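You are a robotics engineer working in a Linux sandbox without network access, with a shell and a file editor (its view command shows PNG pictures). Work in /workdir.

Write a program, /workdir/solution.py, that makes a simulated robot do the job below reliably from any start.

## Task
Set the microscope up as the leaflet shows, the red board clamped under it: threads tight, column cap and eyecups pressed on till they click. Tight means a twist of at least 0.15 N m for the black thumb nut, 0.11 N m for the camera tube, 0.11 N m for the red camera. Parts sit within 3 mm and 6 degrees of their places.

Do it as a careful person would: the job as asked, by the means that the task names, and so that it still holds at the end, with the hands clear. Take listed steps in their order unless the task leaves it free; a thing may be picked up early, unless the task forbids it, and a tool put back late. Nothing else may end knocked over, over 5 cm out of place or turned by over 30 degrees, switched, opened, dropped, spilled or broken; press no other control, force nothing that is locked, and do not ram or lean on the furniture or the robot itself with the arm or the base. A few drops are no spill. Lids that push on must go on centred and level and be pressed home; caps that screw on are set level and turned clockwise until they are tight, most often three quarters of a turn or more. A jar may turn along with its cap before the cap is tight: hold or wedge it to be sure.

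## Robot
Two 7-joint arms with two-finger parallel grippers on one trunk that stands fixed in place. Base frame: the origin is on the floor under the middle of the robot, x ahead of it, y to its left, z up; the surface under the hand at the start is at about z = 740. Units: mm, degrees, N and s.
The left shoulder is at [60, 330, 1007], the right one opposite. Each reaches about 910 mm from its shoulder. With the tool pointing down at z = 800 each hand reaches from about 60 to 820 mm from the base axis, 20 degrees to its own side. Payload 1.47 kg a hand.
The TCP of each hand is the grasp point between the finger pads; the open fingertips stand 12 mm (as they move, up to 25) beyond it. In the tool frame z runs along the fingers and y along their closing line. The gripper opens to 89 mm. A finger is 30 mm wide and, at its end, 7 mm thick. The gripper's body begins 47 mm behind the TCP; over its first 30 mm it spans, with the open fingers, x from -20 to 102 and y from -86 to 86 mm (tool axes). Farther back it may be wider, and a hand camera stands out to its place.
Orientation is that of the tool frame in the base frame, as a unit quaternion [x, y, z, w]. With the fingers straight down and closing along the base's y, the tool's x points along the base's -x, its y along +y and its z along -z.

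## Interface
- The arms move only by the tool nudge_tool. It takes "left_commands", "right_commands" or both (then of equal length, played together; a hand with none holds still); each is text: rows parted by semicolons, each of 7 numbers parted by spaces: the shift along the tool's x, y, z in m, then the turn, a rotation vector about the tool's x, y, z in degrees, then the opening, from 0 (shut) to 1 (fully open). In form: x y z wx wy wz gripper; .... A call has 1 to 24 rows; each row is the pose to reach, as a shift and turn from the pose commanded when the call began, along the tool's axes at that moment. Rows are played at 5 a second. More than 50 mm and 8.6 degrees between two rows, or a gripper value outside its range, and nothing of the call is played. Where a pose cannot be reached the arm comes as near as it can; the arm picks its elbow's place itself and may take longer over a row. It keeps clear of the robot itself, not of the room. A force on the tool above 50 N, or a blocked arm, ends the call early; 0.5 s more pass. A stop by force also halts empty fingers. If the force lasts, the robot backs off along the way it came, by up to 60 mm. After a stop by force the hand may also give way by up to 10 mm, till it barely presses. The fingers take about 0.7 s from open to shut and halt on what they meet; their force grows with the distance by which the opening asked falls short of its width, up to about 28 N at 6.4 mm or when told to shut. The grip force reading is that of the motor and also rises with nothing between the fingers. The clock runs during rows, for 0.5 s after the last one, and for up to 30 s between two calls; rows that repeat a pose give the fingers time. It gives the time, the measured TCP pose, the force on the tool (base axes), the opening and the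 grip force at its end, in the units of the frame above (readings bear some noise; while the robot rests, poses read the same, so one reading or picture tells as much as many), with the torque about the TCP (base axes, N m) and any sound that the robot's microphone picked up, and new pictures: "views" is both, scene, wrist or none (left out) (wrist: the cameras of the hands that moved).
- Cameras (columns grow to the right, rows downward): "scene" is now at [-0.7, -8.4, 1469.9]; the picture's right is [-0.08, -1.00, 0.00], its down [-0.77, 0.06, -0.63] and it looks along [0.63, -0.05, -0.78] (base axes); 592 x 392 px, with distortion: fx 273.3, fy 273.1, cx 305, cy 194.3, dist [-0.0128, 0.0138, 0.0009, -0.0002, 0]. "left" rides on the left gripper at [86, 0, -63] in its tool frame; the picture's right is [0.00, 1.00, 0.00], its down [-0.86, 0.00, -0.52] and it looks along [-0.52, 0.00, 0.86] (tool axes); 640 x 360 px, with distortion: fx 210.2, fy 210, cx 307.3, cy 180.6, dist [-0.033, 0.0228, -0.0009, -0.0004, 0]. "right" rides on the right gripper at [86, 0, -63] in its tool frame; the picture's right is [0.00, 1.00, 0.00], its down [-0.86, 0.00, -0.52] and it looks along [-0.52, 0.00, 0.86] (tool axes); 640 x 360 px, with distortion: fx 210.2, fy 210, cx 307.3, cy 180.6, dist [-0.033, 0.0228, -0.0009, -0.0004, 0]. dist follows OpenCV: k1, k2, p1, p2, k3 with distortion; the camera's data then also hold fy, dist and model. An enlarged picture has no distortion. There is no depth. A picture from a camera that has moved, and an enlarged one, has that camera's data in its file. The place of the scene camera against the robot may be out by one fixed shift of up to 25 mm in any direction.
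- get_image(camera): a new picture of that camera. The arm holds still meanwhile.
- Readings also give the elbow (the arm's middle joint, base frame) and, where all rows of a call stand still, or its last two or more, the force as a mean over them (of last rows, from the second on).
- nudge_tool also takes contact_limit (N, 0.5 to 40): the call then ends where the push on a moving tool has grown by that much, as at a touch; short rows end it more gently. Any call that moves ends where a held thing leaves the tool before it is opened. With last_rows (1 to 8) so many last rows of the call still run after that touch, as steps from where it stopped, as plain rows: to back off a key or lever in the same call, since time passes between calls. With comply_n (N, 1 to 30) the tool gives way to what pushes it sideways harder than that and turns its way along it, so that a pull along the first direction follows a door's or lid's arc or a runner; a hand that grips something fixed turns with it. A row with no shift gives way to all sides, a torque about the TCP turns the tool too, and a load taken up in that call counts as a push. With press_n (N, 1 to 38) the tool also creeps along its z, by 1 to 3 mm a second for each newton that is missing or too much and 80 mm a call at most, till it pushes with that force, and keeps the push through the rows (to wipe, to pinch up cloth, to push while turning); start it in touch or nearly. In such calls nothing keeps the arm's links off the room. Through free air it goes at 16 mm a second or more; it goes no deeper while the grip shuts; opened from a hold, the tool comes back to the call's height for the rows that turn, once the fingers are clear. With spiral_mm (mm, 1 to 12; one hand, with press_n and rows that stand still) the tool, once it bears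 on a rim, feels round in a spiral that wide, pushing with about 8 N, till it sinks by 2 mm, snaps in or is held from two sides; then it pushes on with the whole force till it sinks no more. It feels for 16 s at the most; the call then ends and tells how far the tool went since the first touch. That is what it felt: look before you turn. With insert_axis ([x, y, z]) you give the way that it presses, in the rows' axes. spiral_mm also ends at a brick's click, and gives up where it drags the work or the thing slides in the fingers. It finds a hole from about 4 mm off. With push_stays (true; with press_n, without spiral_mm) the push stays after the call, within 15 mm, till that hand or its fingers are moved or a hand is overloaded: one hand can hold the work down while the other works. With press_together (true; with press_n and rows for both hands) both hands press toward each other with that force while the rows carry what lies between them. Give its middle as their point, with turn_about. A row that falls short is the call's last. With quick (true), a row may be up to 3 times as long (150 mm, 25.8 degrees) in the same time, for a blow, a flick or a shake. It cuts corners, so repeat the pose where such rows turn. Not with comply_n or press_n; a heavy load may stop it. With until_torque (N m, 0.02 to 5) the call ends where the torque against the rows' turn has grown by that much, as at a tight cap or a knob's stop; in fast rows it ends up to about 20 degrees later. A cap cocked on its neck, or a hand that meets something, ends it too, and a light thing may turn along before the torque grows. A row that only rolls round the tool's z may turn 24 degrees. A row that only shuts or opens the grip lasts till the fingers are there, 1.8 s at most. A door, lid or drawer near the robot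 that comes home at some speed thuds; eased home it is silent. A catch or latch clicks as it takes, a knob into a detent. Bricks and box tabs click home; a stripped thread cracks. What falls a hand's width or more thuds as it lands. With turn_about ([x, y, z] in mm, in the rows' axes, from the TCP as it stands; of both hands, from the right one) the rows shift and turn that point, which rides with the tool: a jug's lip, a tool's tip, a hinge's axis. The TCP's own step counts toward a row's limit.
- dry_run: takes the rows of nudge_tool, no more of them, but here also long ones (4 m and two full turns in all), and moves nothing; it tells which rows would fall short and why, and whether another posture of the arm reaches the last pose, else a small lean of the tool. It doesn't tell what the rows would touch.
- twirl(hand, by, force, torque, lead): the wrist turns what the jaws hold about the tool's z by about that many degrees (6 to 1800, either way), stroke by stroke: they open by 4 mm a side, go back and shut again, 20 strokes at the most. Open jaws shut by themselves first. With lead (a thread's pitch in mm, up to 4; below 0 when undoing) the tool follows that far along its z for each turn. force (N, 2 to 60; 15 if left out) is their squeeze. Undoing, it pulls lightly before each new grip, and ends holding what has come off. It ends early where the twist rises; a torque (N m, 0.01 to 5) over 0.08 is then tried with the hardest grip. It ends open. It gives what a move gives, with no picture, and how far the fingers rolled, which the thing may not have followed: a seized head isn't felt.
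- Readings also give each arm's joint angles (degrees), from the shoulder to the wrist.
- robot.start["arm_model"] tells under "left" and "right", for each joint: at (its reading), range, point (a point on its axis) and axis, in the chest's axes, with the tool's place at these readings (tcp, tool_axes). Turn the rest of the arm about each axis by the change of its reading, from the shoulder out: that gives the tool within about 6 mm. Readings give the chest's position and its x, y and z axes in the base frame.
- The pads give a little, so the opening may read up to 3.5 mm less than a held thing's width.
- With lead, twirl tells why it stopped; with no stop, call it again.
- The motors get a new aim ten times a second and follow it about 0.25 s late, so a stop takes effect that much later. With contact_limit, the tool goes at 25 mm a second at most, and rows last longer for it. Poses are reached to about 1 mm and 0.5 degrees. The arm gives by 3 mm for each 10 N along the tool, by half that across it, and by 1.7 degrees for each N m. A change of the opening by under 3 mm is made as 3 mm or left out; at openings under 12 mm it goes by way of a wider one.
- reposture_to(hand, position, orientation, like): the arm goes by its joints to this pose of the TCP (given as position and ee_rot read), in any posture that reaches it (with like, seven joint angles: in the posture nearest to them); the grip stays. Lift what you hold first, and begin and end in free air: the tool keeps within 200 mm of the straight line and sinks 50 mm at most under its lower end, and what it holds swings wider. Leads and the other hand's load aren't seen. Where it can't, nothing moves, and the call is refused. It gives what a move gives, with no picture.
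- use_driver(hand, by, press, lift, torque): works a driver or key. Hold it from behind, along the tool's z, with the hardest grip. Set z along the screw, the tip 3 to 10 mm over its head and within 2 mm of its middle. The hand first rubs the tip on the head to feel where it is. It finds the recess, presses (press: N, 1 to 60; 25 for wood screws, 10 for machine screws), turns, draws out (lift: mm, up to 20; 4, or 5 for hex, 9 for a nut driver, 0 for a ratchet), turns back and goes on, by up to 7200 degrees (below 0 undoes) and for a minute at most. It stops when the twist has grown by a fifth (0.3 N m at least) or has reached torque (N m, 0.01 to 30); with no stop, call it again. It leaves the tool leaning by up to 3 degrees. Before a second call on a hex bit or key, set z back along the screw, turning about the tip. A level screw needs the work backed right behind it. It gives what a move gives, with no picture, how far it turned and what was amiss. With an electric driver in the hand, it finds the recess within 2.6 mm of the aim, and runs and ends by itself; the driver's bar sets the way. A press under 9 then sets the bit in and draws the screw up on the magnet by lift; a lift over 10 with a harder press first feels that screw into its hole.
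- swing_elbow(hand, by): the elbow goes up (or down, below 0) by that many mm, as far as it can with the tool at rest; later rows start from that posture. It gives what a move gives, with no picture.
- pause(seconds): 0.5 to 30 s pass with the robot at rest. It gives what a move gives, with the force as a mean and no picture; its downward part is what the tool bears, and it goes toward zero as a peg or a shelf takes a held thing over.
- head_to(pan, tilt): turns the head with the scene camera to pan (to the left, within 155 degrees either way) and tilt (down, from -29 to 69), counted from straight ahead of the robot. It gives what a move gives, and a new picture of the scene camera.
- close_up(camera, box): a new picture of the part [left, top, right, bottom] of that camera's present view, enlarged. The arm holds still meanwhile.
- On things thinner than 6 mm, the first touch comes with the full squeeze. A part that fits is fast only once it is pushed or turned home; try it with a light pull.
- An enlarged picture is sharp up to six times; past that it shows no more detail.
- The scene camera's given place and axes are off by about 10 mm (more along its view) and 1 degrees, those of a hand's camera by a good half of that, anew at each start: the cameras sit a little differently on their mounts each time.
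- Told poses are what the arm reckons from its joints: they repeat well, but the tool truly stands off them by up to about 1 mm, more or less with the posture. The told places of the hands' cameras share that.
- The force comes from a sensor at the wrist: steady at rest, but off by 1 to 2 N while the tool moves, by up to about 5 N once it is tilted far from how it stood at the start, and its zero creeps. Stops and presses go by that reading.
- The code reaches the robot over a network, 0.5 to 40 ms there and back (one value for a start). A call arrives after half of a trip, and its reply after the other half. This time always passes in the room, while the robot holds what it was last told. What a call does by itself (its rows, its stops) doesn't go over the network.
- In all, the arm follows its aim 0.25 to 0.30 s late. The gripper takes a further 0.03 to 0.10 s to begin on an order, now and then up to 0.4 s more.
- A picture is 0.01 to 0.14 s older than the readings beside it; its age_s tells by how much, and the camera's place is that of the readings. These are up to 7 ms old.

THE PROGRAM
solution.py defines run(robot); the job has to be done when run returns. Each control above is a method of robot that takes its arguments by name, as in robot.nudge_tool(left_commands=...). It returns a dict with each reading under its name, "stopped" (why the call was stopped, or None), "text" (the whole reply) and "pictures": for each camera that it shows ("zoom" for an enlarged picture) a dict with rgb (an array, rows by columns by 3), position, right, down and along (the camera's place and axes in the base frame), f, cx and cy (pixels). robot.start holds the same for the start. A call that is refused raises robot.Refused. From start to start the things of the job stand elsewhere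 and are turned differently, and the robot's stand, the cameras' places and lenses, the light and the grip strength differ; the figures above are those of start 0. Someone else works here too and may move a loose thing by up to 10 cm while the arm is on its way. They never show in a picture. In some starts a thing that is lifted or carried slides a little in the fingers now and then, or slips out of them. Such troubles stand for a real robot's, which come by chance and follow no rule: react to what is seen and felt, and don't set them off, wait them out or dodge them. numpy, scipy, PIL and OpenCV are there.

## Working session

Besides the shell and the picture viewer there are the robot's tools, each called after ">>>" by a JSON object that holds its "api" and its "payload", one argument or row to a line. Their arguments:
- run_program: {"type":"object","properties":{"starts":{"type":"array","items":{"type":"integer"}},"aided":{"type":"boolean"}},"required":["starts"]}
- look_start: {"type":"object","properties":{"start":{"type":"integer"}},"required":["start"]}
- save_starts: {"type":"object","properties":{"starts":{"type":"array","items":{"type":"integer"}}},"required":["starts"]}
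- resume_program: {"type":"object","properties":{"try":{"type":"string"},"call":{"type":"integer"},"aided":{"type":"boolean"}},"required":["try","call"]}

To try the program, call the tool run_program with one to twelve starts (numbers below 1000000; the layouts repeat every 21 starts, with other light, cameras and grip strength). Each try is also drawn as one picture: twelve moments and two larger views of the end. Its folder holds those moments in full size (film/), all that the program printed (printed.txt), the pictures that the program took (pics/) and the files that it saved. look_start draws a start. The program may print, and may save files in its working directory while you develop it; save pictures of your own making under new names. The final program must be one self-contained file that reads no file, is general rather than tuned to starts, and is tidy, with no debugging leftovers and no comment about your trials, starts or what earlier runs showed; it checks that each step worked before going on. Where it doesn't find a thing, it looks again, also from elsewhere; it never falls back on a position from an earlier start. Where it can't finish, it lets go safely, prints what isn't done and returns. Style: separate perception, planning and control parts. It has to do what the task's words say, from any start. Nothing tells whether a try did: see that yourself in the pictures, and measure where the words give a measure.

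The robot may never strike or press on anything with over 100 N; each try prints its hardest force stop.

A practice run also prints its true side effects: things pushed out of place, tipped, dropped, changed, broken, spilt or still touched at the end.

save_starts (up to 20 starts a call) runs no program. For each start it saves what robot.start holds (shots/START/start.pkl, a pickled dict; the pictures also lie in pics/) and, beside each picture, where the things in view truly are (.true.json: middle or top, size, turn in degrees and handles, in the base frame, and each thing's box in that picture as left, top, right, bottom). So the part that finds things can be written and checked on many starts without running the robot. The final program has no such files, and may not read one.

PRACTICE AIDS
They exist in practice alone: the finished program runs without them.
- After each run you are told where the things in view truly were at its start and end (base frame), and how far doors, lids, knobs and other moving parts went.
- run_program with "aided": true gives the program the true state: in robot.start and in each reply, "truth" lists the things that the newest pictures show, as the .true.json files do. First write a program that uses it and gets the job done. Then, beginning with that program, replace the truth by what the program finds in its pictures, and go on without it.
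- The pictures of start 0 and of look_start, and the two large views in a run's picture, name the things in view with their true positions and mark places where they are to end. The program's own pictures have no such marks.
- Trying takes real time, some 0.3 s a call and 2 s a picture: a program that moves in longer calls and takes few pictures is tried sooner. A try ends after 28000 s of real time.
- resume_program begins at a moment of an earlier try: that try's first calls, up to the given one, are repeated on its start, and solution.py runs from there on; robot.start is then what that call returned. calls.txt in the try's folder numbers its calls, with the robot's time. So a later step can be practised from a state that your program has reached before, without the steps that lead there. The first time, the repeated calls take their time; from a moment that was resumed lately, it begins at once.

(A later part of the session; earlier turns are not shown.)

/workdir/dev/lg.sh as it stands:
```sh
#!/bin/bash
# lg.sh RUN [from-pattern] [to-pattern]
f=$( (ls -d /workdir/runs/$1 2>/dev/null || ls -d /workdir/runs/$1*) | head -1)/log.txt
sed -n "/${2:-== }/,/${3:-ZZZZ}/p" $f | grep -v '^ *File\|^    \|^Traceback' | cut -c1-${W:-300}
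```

>>> {"api": "run_program", "payload": {
  "starts": [53,46,64,65,66,67,68,69,70,71,72,73]
}}

```text
start 53: the program ran to its end; ended at 1771 s after 894 calls; force stops 0; side effects: none; picture: runs/032_start53/film.png
truly, at the start (base frame, mm): blue board holder middle [763.0, -206.0, 757.0], turned -103.0 degrees; red logic board middle [552.0, -145.0, 755.0], turned -90.0 degrees; toe clamp middle [552.0, -225.0, 757.0], turned -90.0 degrees; toe clamp middle [552.0, -292.0, 757.0], turned -90.0 degrees; height sleeve middle [890.0, 215.0, 795.0], turned 94.0 degrees; focus arm middle [782.0, 400.0, 775.0], turned -135.0 degrees; zoom body middle [496.0, 443.0, 794.0], turned 165.0 degrees; binocular head middle [524.0, 320.0, 791.0], turned 171.0 degrees; eyepiece middle [503.0, 181.0, 764.0], turned -21.0 degrees; eyepiece middle [461.0, 102.0, 764.0], turned -6.0 degrees; spot lamp middle [603.0, -433.0, 787.0], turned 157.0 degrees; spot lamp middle [838.0, 34.0, 787.0], turned -178.0 degrees; black thumb nut middle [433.0, -237.0, 746.0], turned -130.0 degrees; black thumb nut middle [437.0, -21.0, 746.0], turned -96.0 degrees; column cap middle [482.0, -167.0, 754.0], turned -2.0 degrees; rubber eyecup middle [645.0, -256.0, 747.0], turned 18.0 degrees
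truly, at the end (base frame, mm): blue board holder middle [601.0, 60.0, 777.0], turned -90.0 degrees; red logic board middle [602.0, 60.0, 776.0], turned -90.0 degrees; toe clamp middle [601.0, 103.0, 780.0], turned 87.0 degrees; toe clamp middle [602.0, 17.0, 780.0], turned 87.0 degrees; height sleeve middle [699.0, 60.0, 825.0], turned 90.0 degrees; focus arm middle [645.0, 60.0, 909.0], turned -90.0 degrees; zoom body middle [609.0, 60.0, 915.0], turned -91.0 degrees; binocular head middle [587.0, 61.0, 993.0], turned -91.0 degrees; eyepiece middle [548.0, 92.0, 1033.0], turned 130.0 degrees; eyepiece middle [547.0, 30.0, 1033.0], turned 130.0 degrees; spot lamp middle [602.0, -24.0, 807.0], turned 90.0 degrees; spot lamp middle [602.0, 144.0, 807.0], turned -90.0 degrees; black thumb nut middle [601.0, 16.0, 791.0], turned 4.0 degrees; black thumb nut middle [601.0, 104.0, 791.0], turned -142.0 degrees; column cap middle [699.0, 60.0, 953.0], turned 90.0 degrees; rubber eyecup middle [534.0, 30.0, 1055.0], turned 44.0 degrees
374 right nut: turned with 0.23 N m
406 left nut: turned with 0.26 N m
763 tube: turned with 0.18 N m
832 camera: turned with 0.17 N m
880 The microscope is set up.
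894 calls 894 placed 19 real 3050s

start 46: the program ran to its end; ended at 2148 s after 1082 calls; force stops 0; side effects: none; picture: runs/032_start46/film.png
truly, at the start (base frame, mm): blue board holder middle [829.0, -121.0, 757.0], turned 76.0 degrees; red logic board middle [552.0, -345.0, 755.0], turned -90.0 degrees; toe clamp middle [552.0, -425.0, 757.0], turned -90.0 degrees; toe clamp middle [552.0, -492.0, 757.0], turned -90.0 degrees; height sleeve middle [839.0, 51.0, 795.0], turned 84.0 degrees; focus arm middle [679.0, 296.0, 776.0], turned -70.0 degrees; zoom body middle [658.0, 96.0, 794.0], turned 144.0 degrees; binocular head middle [470.0, 234.0, 785.0], turned 5.0 degrees; eyepiece middle [530.0, 367.0, 764.0], turned -53.0 degrees; eyepiece middle [494.0, -143.0, 764.0], turned 101.0 degrees; spot lamp middle [630.0, -304.0, 787.0], turned -46.0 degrees; spot lamp middle [676.0, -464.0, 787.0], turned 81.0 degrees; black thumb nut middle [450.0, -648.0, 746.0], turned -46.0 degrees; black thumb nut middle [743.0, -295.0, 746.0], turned -150.0 degrees; column cap middle [744.0, -534.0, 748.0], turned 57.0 degrees; rubber eyecup middle [490.0, -513.0, 753.0], turned -69.0 degrees
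truly, at the end (base frame, mm): blue board holder middle [602.0, -140.0, 777.0], turned -90.0 degrees; red logic board middle [603.0, -140.0, 776.0], turned -91.0 degrees; toe clamp middle [603.0, -95.0, 780.0], turned 90.0 degrees; toe clamp middle [602.0, -183.0, 780.0], turned -89.0 degrees; height sleeve middle [699.0, -140.0, 825.0], turned 1.0 degrees; focus arm middle [645.0, -140.0, 909.0], turned -90.0 degrees; zoom body middle [609.0, -140.0, 915.0], turned -90.0 degrees; binocular head middle [588.0, -140.0, 993.0], turned -91.0 degrees; eyepiece middle [549.0, -108.0, 1033.0], turned -88.0 degrees; eyepiece middle [548.0, -170.0, 1033.0], turned -110.0 degrees; spot lamp middle [602.0, -56.0, 807.0], turned -90.0 degrees; spot lamp middle [603.0, -224.0, 807.0], turned 90.0 degrees; black thumb nut middle [602.0, -184.0, 791.0], turned 129.0 degrees; black thumb nut middle [602.0, -96.0, 791.0], turned 113.0 degrees; column cap middle [699.0, -140.0, 953.0], turned 90.0 degrees; rubber eyecup middle [535.0, -170.0, 1055.0], turned -111.0 degrees
74 holder: it slipped out of the fingers
461 right nut: turned with 0.27 N m
505 left nut: turned with 0.26 N m
690 left eyepiece: it slipped out of the fingers
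752 right eyepiece: it slipped out of the fingers
951 tube: turned with 0.19 N m
1018 camera: turned with 0.18 N m
1068 The microscope is set up.
1082 calls 1082 placed 19 real 3546s

start 64: the program ran to its end; ended at 1950 s after 1012 calls; force stops 0; side effects: none; picture: runs/032_start64/film.png
truly, at the start (base frame, mm): blue board holder middle [643.0, -396.0, 757.0], turned 98.0 degrees; red logic board middle [542.0, -252.0, 755.0], turned -91.0 degrees; toe clamp middle [541.0, -332.0, 757.0], turned -91.0 degrees; toe clamp middle [540.0, -399.0, 757.0], turned -91.0 degrees; height sleeve middle [895.0, 180.0, 795.0], turned 159.0 degrees; focus arm middle [706.0, 392.0, 777.0], turned 71.0 degrees; zoom body middle [694.0, 234.0, 794.0], turned 2.0 degrees; binocular head middle [472.0, 65.0, 785.0], turned 0.0 degrees; eyepiece middle [479.0, 453.0, 764.0], turned 7.0 degrees; eyepiece middle [649.0, 147.0, 764.0], turned -34.0 degrees; spot lamp middle [683.0, -535.0, 787.0], turned 14.0 degrees; spot lamp middle [725.0, -294.0, 787.0], turned -32.0 degrees; black thumb nut middle [453.0, -28.0, 746.0], turned -55.0 degrees; black thumb nut middle [631.0, -208.0, 746.0], turned 43.0 degrees; column cap middle [501.0, -113.0, 748.0], turned -153.0 degrees; rubber eyecup middle [467.0, -255.0, 753.0], turned 91.0 degrees
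truly, at the end (base frame, mm): blue board holder middle [602.0, -39.0, 777.0], turned 90.0 degrees; red logic board middle [603.0, -39.0, 776.0], turned -91.0 degrees; toe clamp middle [603.0, 4.0, 780.0], turned 89.0 degrees; toe clamp middle [602.0, -83.0, 780.0], turned 90.0 degrees; height sleeve middle [699.0, -40.0, 825.0], turned -180.0 degrees; focus arm middle [645.0, -39.0, 909.0], turned -90.0 degrees; zoom body middle [609.0, -39.0, 915.0], turned -91.0 degrees; binocular head middle [588.0, -38.0, 993.0], turned -92.0 degrees; eyepiece middle [550.0, -6.0, 1033.0], turned 35.0 degrees; eyepiece middle [547.0, -68.0, 1033.0], turned -4.0 degrees; spot lamp middle [602.0, -123.0, 807.0], turned 90.0 degrees; spot lamp middle [603.0, 44.0, 807.0], turned -90.0 degrees; black thumb nut middle [602.0, 5.0, 791.0], turned -94.0 degrees; black thumb nut middle [602.0, -83.0, 791.0], turned 148.0 degrees; column cap middle [699.0, -40.0, 953.0], turned 90.0 degrees; rubber eyecup middle [537.0, -5.0, 1055.0], turned 19.0 degrees
406 right nut: turned with 0.20 N m
450 left nut: turned with 0.20 N m
618 head: it is not where it was
840 tube: turned with 0.18 N m
854 camera: it slipped out of the fingers
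953 camera: turned with 0.17 N m
998 The microscope is set up.
1012 calls 1012 placed 19 real 3425s

start 65: the program ran to its end; ended at 1871 s after 971 calls; force stops 0; side effects: none; picture: runs/032_start65/film.png
truly, at the start (base frame, mm): blue board holder middle [674.0, -278.0, 757.0], turned -94.0 degrees; red logic board middle [551.0, -235.0, 755.0], turned -86.0 degrees; toe clamp middle [556.0, -315.0, 757.0], turned -86.0 degrees; toe clamp middle [561.0, -382.0, 757.0], turned -86.0 degrees; height sleeve middle [778.0, 52.0, 795.0], turned -73.0 degrees; focus arm middle [805.0, 246.0, 778.0], turned -13.0 degrees; zoom body middle [565.0, 347.0, 794.0], turned 59.0 degrees; binocular head middle [461.0, 166.0, 791.0], turned 91.0 degrees; eyepiece middle [719.0, 421.0, 764.0], turned -67.0 degrees; eyepiece middle [486.0, 84.0, 764.0], turned -172.0 degrees; spot lamp middle [661.0, -416.0, 787.0], turned 69.0 degrees; spot lamp middle [833.0, -246.0, 787.0], turned -89.0 degrees; black thumb nut middle [508.0, -527.0, 746.0], turned 90.0 degrees; black thumb nut middle [477.0, -5.0, 746.0], turned -38.0 degrees; column cap middle [438.0, -294.0, 752.0], turned 0.0 degrees; rubber eyecup middle [452.0, -124.0, 747.0], turned -32.0 degrees
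truly, at the end (base frame, mm): blue board holder middle [602.0, -40.0, 777.0], turned -90.0 degrees; red logic board middle [602.0, -40.0, 776.0], turned -90.0 degrees; toe clamp middle [601.0, 4.0, 780.0], turned -92.0 degrees; toe clamp middle [601.0, -84.0, 780.0], turned -89.0 degrees; height sleeve middle [699.0, -39.0, 825.0], turned 0.0 degrees; focus arm middle [645.0, -40.0, 909.0], turned -90.0 degrees; zoom body middle [609.0, -40.0, 915.0], turned -90.0 degrees; binocular head middle [588.0, -40.0, 993.0], turned -91.0 degrees; eyepiece middle [549.0, -8.0, 1033.0], turned 49.0 degrees; eyepiece middle [548.0, -70.0, 1033.0], turned 162.0 degrees; spot lamp middle [602.0, -123.0, 807.0], turned 91.0 degrees; spot lamp middle [602.0, 44.0, 807.0], turned -90.0 degrees; black thumb nut middle [602.0, -84.0, 791.0], turned -179.0 degrees; black thumb nut middle [602.0, 4.0, 791.0], turned -37.0 degrees; column cap middle [699.0, -40.0, 953.0], turned -180.0 degrees; rubber eyecup middle [536.0, -8.0, 1055.0], turned -89.0 degrees
392 right nut: turned with 0.23 N m
423 left nut: turned with 0.23 N m
657 right eyecup: it is not in the fingers
711 right eyecup: it is not where it was
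838 tube: turned with 0.18 N m
908 camera: turned with 0.19 N m
957 The microscope is set up.
971 calls 971 placed 19 real 3110s

start 66: the program ran to its end; ended at 1861 s after 941 calls; force stops 0; side effects: none; picture: runs/032_start66/film.png
truly, at the start (base frame, mm): blue board holder middle [664.0, -289.0, 757.0], turned 93.0 degrees; red logic board middle [543.0, -279.0, 755.0], turned -91.0 degrees; toe clamp middle [542.0, -359.0, 757.0], turned -91.0 degrees; toe clamp middle [541.0, -426.0, 757.0], turned -91.0 degrees; height sleeve middle [829.0, -50.0, 795.0], turned -96.0 degrees; focus arm middle [767.0, 360.0, 776.0], turned -154.0 degrees; zoom body middle [807.0, 111.0, 794.0], turned -121.0 degrees; binocular head middle [582.0, 142.0, 791.0], turned -90.0 degrees; eyepiece middle [527.0, 351.0, 764.0], turned 125.0 degrees; eyepiece middle [466.0, 31.0, 764.0], turned 20.0 degrees; spot lamp middle [625.0, -517.0, 787.0], turned 112.0 degrees; spot lamp middle [689.0, -449.0, 787.0], turned 176.0 degrees; black thumb nut middle [748.0, -421.0, 746.0], turned -15.0 degrees; black thumb nut middle [776.0, -151.0, 746.0], turned 100.0 degrees; column cap middle [489.0, -458.0, 754.0], turned -56.0 degrees; rubber eyecup middle [767.0, -275.0, 747.0], turned 138.0 degrees
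truly, at the end (base frame, mm): blue board holder middle [602.0, -89.0, 777.0], turned 90.0 degrees; red logic board middle [603.0, -89.0, 776.0], turned -91.0 degrees; toe clamp middle [602.0, -46.0, 780.0], turned -90.0 degrees; toe clamp middle [602.0, -132.0, 780.0], turned -94.0 degrees; height sleeve middle [699.0, -90.0, 825.0], turned -90.0 degrees; focus arm middle [645.0, -89.0, 909.0], turned -90.0 degrees; zoom body middle [609.0, -89.0, 915.0], turned -91.0 degrees; binocular head middle [588.0, -89.0, 993.0], turned -92.0 degrees; eyepiece middle [550.0, -56.0, 1033.0], turned 137.0 degrees; eyepiece middle [547.0, -118.0, 1033.0], turned 15.0 degrees; spot lamp middle [603.0, -173.0, 807.0], turned 90.0 degrees; spot lamp middle [602.0, -6.0, 807.0], turned -90.0 degrees; black thumb nut middle [602.0, -133.0, 791.0], turned 120.0 degrees; black thumb nut middle [602.0, -45.0, 791.0], turned 75.0 degrees; column cap middle [699.0, -90.0, 953.0], turned 91.0 degrees; rubber eyecup middle [535.0, -118.0, 1055.0], turned -20.0 degrees
388 right nut: turned with 0.18 N m
432 left nut: turned with 0.19 N m
466 tube: it is not where it was
808 tube: turned with 0.18 N m
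879 camera: turned with 0.19 N m
927 The microscope is set up.
941 calls 941 placed 19 real 3269s

start 67: the program ran to its end; ended at 1900 s after 969 calls; force stops 0; side effects: none; picture: runs/032_start67/film.png
truly, at the start (base frame, mm): blue board holder middle [829.0, -121.0, 757.0], turned 76.0 degrees; red logic board middle [552.0, -345.0, 755.0], turned -90.0 degrees; toe clamp middle [552.0, -425.0, 757.0], turned -90.0 degrees; toe clamp middle [552.0, -492.0, 757.0], turned -90.0 degrees; height sleeve middle [839.0, 51.0, 795.0], turned 84.0 degrees; focus arm middle [679.0, 296.0, 776.0], turned -70.0 degrees; zoom body middle [658.0, 96.0, 794.0], turned 144.0 degrees; binocular head middle [470.0, 234.0, 785.0], turned 5.0 degrees; eyepiece middle [530.0, 367.0, 764.0], turned -53.0 degrees; eyepiece middle [494.0, -143.0, 764.0], turned 101.0 degrees; spot lamp middle [630.0, -304.0, 787.0], turned -46.0 degrees; spot lamp middle [676.0, -464.0, 787.0], turned 81.0 degrees; black thumb nut middle [450.0, -648.0, 746.0], turned -46.0 degrees; black thumb nut middle [743.0, -295.0, 746.0], turned -150.0 degrees; column cap middle [744.0, -534.0, 748.0], turned 57.0 degrees; rubber eyecup middle [490.0, -513.0, 753.0], turned -69.0 degrees
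truly, at the end (base frame, mm): blue board holder middle [602.0, -139.0, 777.0], turned 90.0 degrees; red logic board middle [603.0, -139.0, 776.0], turned -91.0 degrees; toe clamp middle [603.0, -96.0, 780.0], turned 90.0 degrees; toe clamp middle [602.0, -183.0, 780.0], turned -92.0 degrees; height sleeve middle [699.0, -140.0, 825.0], turned 0.0 degrees; focus arm middle [645.0, -140.0, 909.0], turned -90.0 degrees; zoom body middle [610.0, -139.0, 915.0], turned -91.0 degrees; binocular head middle [588.0, -139.0, 993.0], turned -92.0 degrees; eyepiece middle [550.0, -107.0, 1033.0], turned 112.0 degrees; eyepiece middle [548.0, -169.0, 1033.0], turned -86.0 degrees; spot lamp middle [602.0, -56.0, 807.0], turned -90.0 degrees; spot lamp middle [602.0, -223.0, 807.0], turned 90.0 degrees; black thumb nut middle [602.0, -183.0, 791.0], turned -15.0 degrees; black thumb nut middle [602.0, -95.0, 791.0], turned 108.0 degrees; column cap middle [699.0, -140.0, 953.0], turned 89.0 degrees; rubber eyecup middle [535.0, -168.0, 1055.0], turned -36.0 degrees
391 right nut: turned with 0.25 N m
438 left nut: turned with 0.20 N m
628 left eyepiece: the fingers did not get hold of it
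837 tube: turned with 0.18 N m
905 camera: turned with 0.19 N m
955 The microscope is set up.
969 calls 969 placed 19 real 3374s

start 68: the program ran to its end; ended at 1844 s after 942 calls; force stops 0; side effects: none; picture: runs/032_start68/film.png
truly, at the start (base frame, mm): blue board holder middle [725.0, -346.0, 757.0], turned 0.0 degrees; red logic board middle [552.0, -145.0, 755.0], turned -90.0 degrees; toe clamp middle [552.0, -225.0, 757.0], turned -90.0 degrees; toe clamp middle [552.0, -292.0, 757.0], turned -90.0 degrees; height sleeve middle [892.0, 304.0, 795.0], turned -135.0 degrees; focus arm middle [825.0, 484.0, 776.0], turned -122.0 degrees; zoom body middle [708.0, 327.0, 794.0], turned 105.0 degrees; binocular head middle [538.0, 270.0, 791.0], turned -18.0 degrees; eyepiece middle [411.0, 343.0, 764.0], turned 30.0 degrees; eyepiece middle [448.0, 455.0, 764.0], turned -108.0 degrees; spot lamp middle [664.0, -179.0, 787.0], turned 174.0 degrees; spot lamp middle [726.0, -268.0, 787.0], turned 81.0 degrees; black thumb nut middle [442.0, -358.0, 750.0], turned 27.0 degrees; black thumb nut middle [844.0, -24.0, 746.0], turned -34.0 degrees; column cap middle [416.0, -309.0, 748.0], turned 176.0 degrees; rubber eyecup middle [438.0, -19.0, 747.0], turned 168.0 degrees
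truly, at the end (base frame, mm): blue board holder middle [602.0, 60.0, 777.0], turned 90.0 degrees; red logic board middle [602.0, 60.0, 776.0], turned -90.0 degrees; toe clamp middle [602.0, 103.0, 780.0], turned 90.0 degrees; toe clamp middle [602.0, 17.0, 780.0], turned 90.0 degrees; height sleeve middle [699.0, 60.0, 825.0], turned 180.0 degrees; focus arm middle [645.0, 60.0, 909.0], turned -90.0 degrees; zoom body middle [609.0, 61.0, 915.0], turned -91.0 degrees; binocular head middle [588.0, 61.0, 993.0], turned -92.0 degrees; eyepiece middle [547.0, 32.0, 1033.0], turned 37.0 degrees; eyepiece middle [550.0, 94.0, 1033.0], turned 36.0 degrees; spot lamp middle [602.0, 144.0, 807.0], turned -90.0 degrees; spot lamp middle [602.0, -24.0, 807.0], turned 90.0 degrees; black thumb nut middle [602.0, 16.0, 791.0], turned -135.0 degrees; black thumb nut middle [602.0, 104.0, 791.0], turned 93.0 degrees; column cap middle [699.0, 60.0, 953.0], turned 0.0 degrees; rubber eyecup middle [537.0, 94.0, 1055.0], turned 8.0 degrees
404 right nut: turned with 0.24 N m
451 left nut: turned with 0.19 N m
813 tube: turned with 0.18 N m
880 camera: turned with 0.17 N m
928 The microscope is set up.
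942 calls 942 placed 19 real 3162s

start 69: the program ran to its end; ended at 1329 s after 502 calls; force stops 0; side effects: none; picture: runs/032_start69/film.png
truly, at the start (base frame, mm): blue board holder middle [645.0, -261.0, 757.0], turned -92.0 degrees; red logic board middle [526.0, -242.0, 755.0], turned -87.0 degrees; toe clamp middle [531.0, -321.0, 757.0], turned -87.0 degrees; toe clamp middle [534.0, -388.0, 757.0], turned -87.0 degrees; height sleeve middle [705.0, 124.0, 795.0], turned -29.0 degrees; focus arm middle [733.0, 351.0, 776.0], turned -152.0 degrees; zoom body middle [460.0, 64.0, 794.0], turned -73.0 degrees; binocular head middle [553.0, 186.0, 791.0], turned -92.0 degrees; eyepiece middle [490.0, 324.0, 764.0], turned -8.0 degrees; eyepiece middle [438.0, 312.0, 764.0], turned 139.0 degrees; spot lamp middle [778.0, -176.0, 787.0], turned 89.0 degrees; spot lamp middle [810.0, -8.0, 787.0], turned 74.0 degrees; black thumb nut middle [467.0, -148.0, 746.0], turned -95.0 degrees; black thumb nut middle [525.0, -468.0, 752.0], turned -103.0 degrees; column cap middle [673.0, -373.0, 748.0], turned 82.0 degrees; rubber eyecup middle [491.0, -71.0, 747.0], turned -46.0 degrees
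truly, at the end (base frame, mm): blue board holder middle [603.0, -39.0, 777.0], turned -90.0 degrees; red logic board middle [603.0, -39.0, 776.0], turned -90.0 degrees; toe clamp middle [603.0, 4.0, 780.0], turned 91.0 degrees; toe clamp middle [603.0, -82.0, 780.0], turned -90.0 degrees; height sleeve middle [705.0, 124.0, 795.0], turned -29.0 degrees; focus arm middle [681.0, -264.0, 770.0], turned 125.0 degrees; zoom body middle [460.0, 64.0, 794.0], turned -73.0 degrees; binocular head middle [553.0, 186.0, 791.0], turned -92.0 degrees; eyepiece middle [490.0, 324.0, 764.0], turned -8.0 degrees; eyepiece middle [438.0, 312.0, 764.0], turned 139.0 degrees; spot lamp middle [778.0, -176.0, 787.0], turned 89.0 degrees; spot lamp middle [810.0, -8.0, 787.0], turned 74.0 degrees; black thumb nut middle [602.0, 5.0, 791.0], turned 46.0 degrees; black thumb nut middle [525.0, -468.0, 752.0], turned -96.0 degrees; column cap middle [673.0, -373.0, 748.0], turned 82.0 degrees; rubber eyecup middle [491.0, -71.0, 747.0], turned -46.0 degrees
238 right nut: it is not found, or no hand can take it
274 right nut: it is not found, or no hand can take it
308 right nut: it is not found, or no hand can take it
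351 right nut: it slipped out of the fingers
392 right nut: it is not found, or no hand can take it
426 right nut: it is not found, or no hand can take it
460 right nut: it is not found, or no hand can take it
498 right nut: it slipped out of the fingers
502 Stopped: it slipped out of the fingers.
502 Not done: right nut; sleeve; arm; cap; zoom; head; left eyepiece; right eyepiece; left eyecup; right eyecup; tube; camera; left lamp; right lamp
502 calls 502 placed 5 real 2108s

start 70: the program ran to its end; ended at 1822 s after 925 calls; force stops 0; side effects: none; picture: runs/032_start70/film.png
truly, at the start (base frame, mm): blue board holder middle [838.0, 36.0, 757.0], turned -46.0 degrees; red logic board middle [545.0, -255.0, 755.0], turned -90.0 degrees; toe clamp middle [545.0, -335.0, 757.0], turned -90.0 degrees; toe clamp middle [544.0, -402.0, 757.0], turned -90.0 degrees; height sleeve middle [707.0, 126.0, 795.0], turned 168.0 degrees; focus arm middle [742.0, 398.0, 774.0], turned -65.0 degrees; zoom body middle [658.0, 237.0, 794.0], turned 44.0 degrees; binocular head middle [474.0, 301.0, 776.0], turned 169.0 degrees; eyepiece middle [558.0, 266.0, 764.0], turned -91.0 degrees; eyepiece middle [462.0, -56.0, 764.0], turned 123.0 degrees; spot lamp middle [798.0, -69.0, 787.0], turned -20.0 degrees; spot lamp middle [709.0, -422.0, 787.0], turned 22.0 degrees; black thumb nut middle [649.0, -402.0, 746.0], turned -46.0 degrees; black thumb nut middle [521.0, -582.0, 746.0], turned 150.0 degrees; column cap middle [631.0, -560.0, 748.0], turned -164.0 degrees; rubber eyecup middle [646.0, -250.0, 747.0], turned -105.0 degrees
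truly, at the end (base frame, mm): blue board holder middle [602.0, -40.0, 777.0], turned 90.0 degrees; red logic board middle [602.0, -39.0, 776.0], turned -90.0 degrees; toe clamp middle [602.0, 4.0, 780.0], turned 89.0 degrees; toe clamp middle [602.0, -83.0, 780.0], turned -90.0 degrees; height sleeve middle [699.0, -40.0, 825.0], turned -180.0 degrees; focus arm middle [645.0, -40.0, 909.0], turned -90.0 degrees; zoom body middle [609.0, -39.0, 915.0], turned -91.0 degrees; binocular head middle [588.0, -39.0, 993.0], turned -92.0 degrees; eyepiece middle [549.0, -6.0, 1033.0], turned -20.0 degrees; eyepiece middle [547.0, -68.0, 1033.0], turned 75.0 degrees; spot lamp middle [602.0, 44.0, 807.0], turned -90.0 degrees; spot lamp middle [602.0, -123.0, 807.0], turned 90.0 degrees; black thumb nut middle [602.0, 4.0, 791.0], turned -133.0 degrees; black thumb nut middle [602.0, -84.0, 791.0], turned -33.0 degrees; column cap middle [699.0, -40.0, 953.0], turned -90.0 degrees; rubber eyecup middle [537.0, -6.0, 1055.0], turned -48.0 degrees
424 right nut: turned with 0.19 N m
467 left nut: turned with 0.25 N m
797 tube: turned with 0.18 N m
865 camera: turned with 0.18 N m
911 The microscope is set up.
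925 calls 925 placed 19 real 3142s

start 71: the program ran to its end; ended at 1823 s after 923 calls; force stops 0; side effects: ms eyepiece1 on the floor; ms head rest was pushed out of place; picture: runs/032_start71/film.png
truly, at the start (base frame, mm): blue board holder middle [682.0, -283.0, 757.0], turned 106.0 degrees; red logic board middle [563.0, -238.0, 755.0], turned -93.0 degrees; toe clamp middle [560.0, -318.0, 757.0], turned -93.0 degrees; toe clamp middle [556.0, -385.0, 757.0], turned -93.0 degrees; height sleeve middle [646.0, 176.0, 795.0], turned -30.0 degrees; focus arm middle [551.0, 363.0, 776.0], turned 85.0 degrees; zoom body middle [878.0, 27.0, 794.0], turned -51.0 degrees; binocular head middle [819.0, 166.0, 785.0], turned 118.0 degrees; eyepiece middle [492.0, 57.0, 764.0], turned -36.0 degrees; eyepiece middle [447.0, 279.0, 764.0], turned 157.0 degrees; spot lamp middle [783.0, -325.0, 787.0], turned 37.0 degrees; spot lamp middle [793.0, -232.0, 787.0], turned 18.0 degrees; black thumb nut middle [498.0, 0.0, 746.0], turned 97.0 degrees; black thumb nut middle [490.0, -401.0, 752.0], turned -105.0 degrees; column cap middle [766.0, -430.0, 748.0], turned 0.0 degrees; rubber eyecup middle [434.0, -140.0, 747.0], turned -4.0 degrees
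truly, at the end (base frame, mm): blue board holder middle [602.0, -40.0, 777.0], turned 90.0 degrees; red logic board middle [602.0, -39.0, 776.0], turned -90.0 degrees; toe clamp middle [602.0, 5.0, 780.0], turned -90.0 degrees; toe clamp middle [601.0, -84.0, 780.0], turned -90.0 degrees; height sleeve middle [699.0, -40.0, 825.0], turned -90.0 degrees; focus arm middle [645.0, -40.0, 909.0], turned -90.0 degrees; zoom body middle [609.0, -40.0, 915.0], turned -90.0 degrees; binocular head middle [588.0, -40.0, 993.0], turned -90.0 degrees; eyepiece middle [549.0, -9.0, 1034.0], turned -40.0 degrees; eyepiece middle [232.0, 300.0, 15.0], turned 16.0 degrees; spot lamp middle [783.0, -325.0, 787.0], turned 37.0 degrees; spot lamp middle [472.0, -49.0, 787.0], turned 0.0 degrees; black thumb nut middle [602.0, 4.0, 791.0], turned 81.0 degrees; black thumb nut middle [602.0, -84.0, 791.0], turned -150.0 degrees; column cap middle [699.0, -40.0, 953.0], turned 0.0 degrees; rubber eyecup middle [434.0, -140.0, 747.0], turned -4.0 degrees
375 right nut: turned with 0.23 N m
422 left nut: turned with 0.24 N m
520 zoom: it slipped out of the fingers
672 left eyepiece: it is not where it was
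723 right eyepiece: it is not found, or no hand can take it
751 right eyepiece: it is not found, or no hand can take it
781 right eyepiece: it is not found, or no hand can take it
809 right eyepiece: it is not found, or no hand can take it
837 right eyepiece: it is not found, or no hand can take it
867 right eyepiece: it is not found, or no hand can take it
895 right eyepiece: it is not found, or no hand can take it
923 right eyepiece: it is not found, or no hand can take it
923 Stopped: it is not found, or no hand can take it.
923 Not done: right eyepiece; left eyecup; right eyecup; tube; camera; left lamp; right lamp
923 calls 923 placed 12 real 2696s

start 72: the program ran to its end; ended at 1861 s after 954 calls; force stops 0; side effects: none; picture: runs/032_start72/film.png
truly, at the start (base frame, mm): blue board holder middle [674.0, -164.0, 757.0], turned -96.0 degrees; red logic board middle [568.0, -135.0, 755.0], turned -93.0 degrees; toe clamp middle [564.0, -215.0, 757.0], turned -93.0 degrees; toe clamp middle [560.0, -282.0, 757.0], turned -93.0 degrees; height sleeve middle [482.0, 142.0, 795.0], turned 39.0 degrees; focus arm middle [750.0, 493.0, 777.0], turned -74.0 degrees; zoom body middle [873.0, 117.0, 794.0], turned -62.0 degrees; binocular head middle [766.0, 269.0, 785.0], turned 145.0 degrees; eyepiece middle [638.0, 314.0, 764.0], turned -17.0 degrees; eyepiece middle [505.0, 428.0, 764.0], turned -155.0 degrees; spot lamp middle [825.0, -56.0, 787.0], turned -114.0 degrees; spot lamp middle [759.0, -120.0, 787.0], turned -138.0 degrees; black thumb nut middle [669.0, -316.0, 746.0], turned 92.0 degrees; black thumb nut middle [714.0, -281.0, 746.0], turned -86.0 degrees; column cap middle [449.0, -109.0, 752.0], turned 143.0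 degrees; rubber eyecup middle [513.0, -440.0, 747.0], turned -84.0 degrees
truly, at the end (base frame, mm): blue board holder middle [602.0, 61.0, 777.0], turned -90.0 degrees; red logic board middle [602.0, 61.0, 776.0], turned -91.0 degrees; toe clamp middle [602.0, 104.0, 780.0], turned -90.0 degrees; toe clamp middle [601.0, 17.0, 780.0], turned 90.0 degrees; height sleeve middle [699.0, 60.0, 825.0], turned -180.0 degrees; focus arm middle [645.0, 60.0, 909.0], turned -90.0 degrees; zoom body middle [609.0, 61.0, 915.0], turned -91.0 degrees; binocular head middle [587.0, 61.0, 993.0], turned -92.0 degrees; eyepiece middle [547.0, 32.0, 1033.0], turned 121.0 degrees; eyepiece middle [549.0, 94.0, 1033.0], turned -26.0 degrees; spot lamp middle [602.0, -23.0, 807.0], turned 90.0 degrees; spot lamp middle [602.0, 144.0, 807.0], turned -90.0 degrees; black thumb nut middle [602.0, 17.0, 791.0], turned -118.0 degrees; black thumb nut middle [602.0, 104.0, 791.0], turned -113.0 degrees; column cap middle [699.0, 60.0, 953.0], turned -180.0 degrees; rubber eyecup middle [534.0, 33.0, 1055.0], turned -136.0 degrees
383 right nut: turned with 0.19 N m
428 left nut: turned with 0.19 N m
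824 tube: turned with 0.18 N m
892 camera: turned with 0.17 N m
940 The microscope is set up.
954 calls 954 placed 19 real 3251s

start 73: the program ran to its end; ended at 1950 s after 989 calls; force stops 0; side effects: none; picture: runs/032_start73/film.png
truly, at the start (base frame, mm): blue board holder middle [656.0, -285.0, 757.0], turned -86.0 degrees; red logic board middle [570.0, -239.0, 755.0], turned -96.0 degrees; toe clamp middle [563.0, -319.0, 757.0], turned -96.0 degrees; toe clamp middle [556.0, -385.0, 757.0], turned -96.0 degrees; height sleeve middle [762.0, 152.0, 795.0], turned 176.0 degrees; focus arm middle [747.0, 350.0, 777.0], turned -102.0 degrees; zoom body middle [699.0, 232.0, 794.0], turned -5.0 degrees; binocular head middle [451.0, 44.0, 785.0], turned -91.0 degrees; eyepiece middle [702.0, 445.0, 764.0], turned 175.0 degrees; eyepiece middle [895.0, 171.0, 764.0], turned -164.0 degrees; spot lamp middle [731.0, -211.0, 787.0], turned 59.0 degrees; spot lamp middle [817.0, -143.0, 787.0], turned 122.0 degrees; black thumb nut middle [504.0, -540.0, 746.0], turned 101.0 degrees; black thumb nut middle [658.0, -450.0, 746.0], turned -7.0 degrees; column cap middle [473.0, -188.0, 752.0], turned -147.0 degrees; rubber eyecup middle [687.0, -533.0, 747.0], turned -16.0 degrees
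truly, at the end (base frame, mm): blue board holder middle [602.0, -39.0, 777.0], turned -90.0 degrees; red logic board middle [603.0, -39.0, 776.0], turned -91.0 degrees; toe clamp middle [603.0, 5.0, 780.0], turned 90.0 degrees; toe clamp middle [602.0, -83.0, 780.0], turned -92.0 degrees; height sleeve middle [699.0, -40.0, 825.0], turned -179.0 degrees; focus arm middle [645.0, -40.0, 909.0], turned -90.0 degrees; zoom body middle [609.0, -40.0, 915.0], turned -91.0 degrees; binocular head middle [588.0, -39.0, 993.0], turned -92.0 degrees; eyepiece middle [549.0, -7.0, 1033.0], turned -83.0 degrees; eyepiece middle [547.0, -69.0, 1033.0], turned 63.0 degrees; spot lamp middle [602.0, -123.0, 807.0], turned 90.0 degrees; spot lamp middle [602.0, 44.0, 807.0], turned -90.0 degrees; black thumb nut middle [602.0, -83.0, 791.0], turned -118.0 degrees; black thumb nut middle [602.0, 5.0, 791.0], turned -18.0 degrees; column cap middle [699.0, -40.0, 953.0], turned -90.0 degrees; rubber eyecup middle [535.0, -69.0, 1055.0], turned 80.0 degrees
363 right nut: turned with 0.23 N m
399 left nut: turned with 0.24 N m
680 tube: the fingers met something
724 tube: the arm did not get there
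863 tube: turned with 0.32 N m
930 camera: turned with 0.17 N m
975 The microscope is set up.
989 calls 989 placed 19 real 3288s
```

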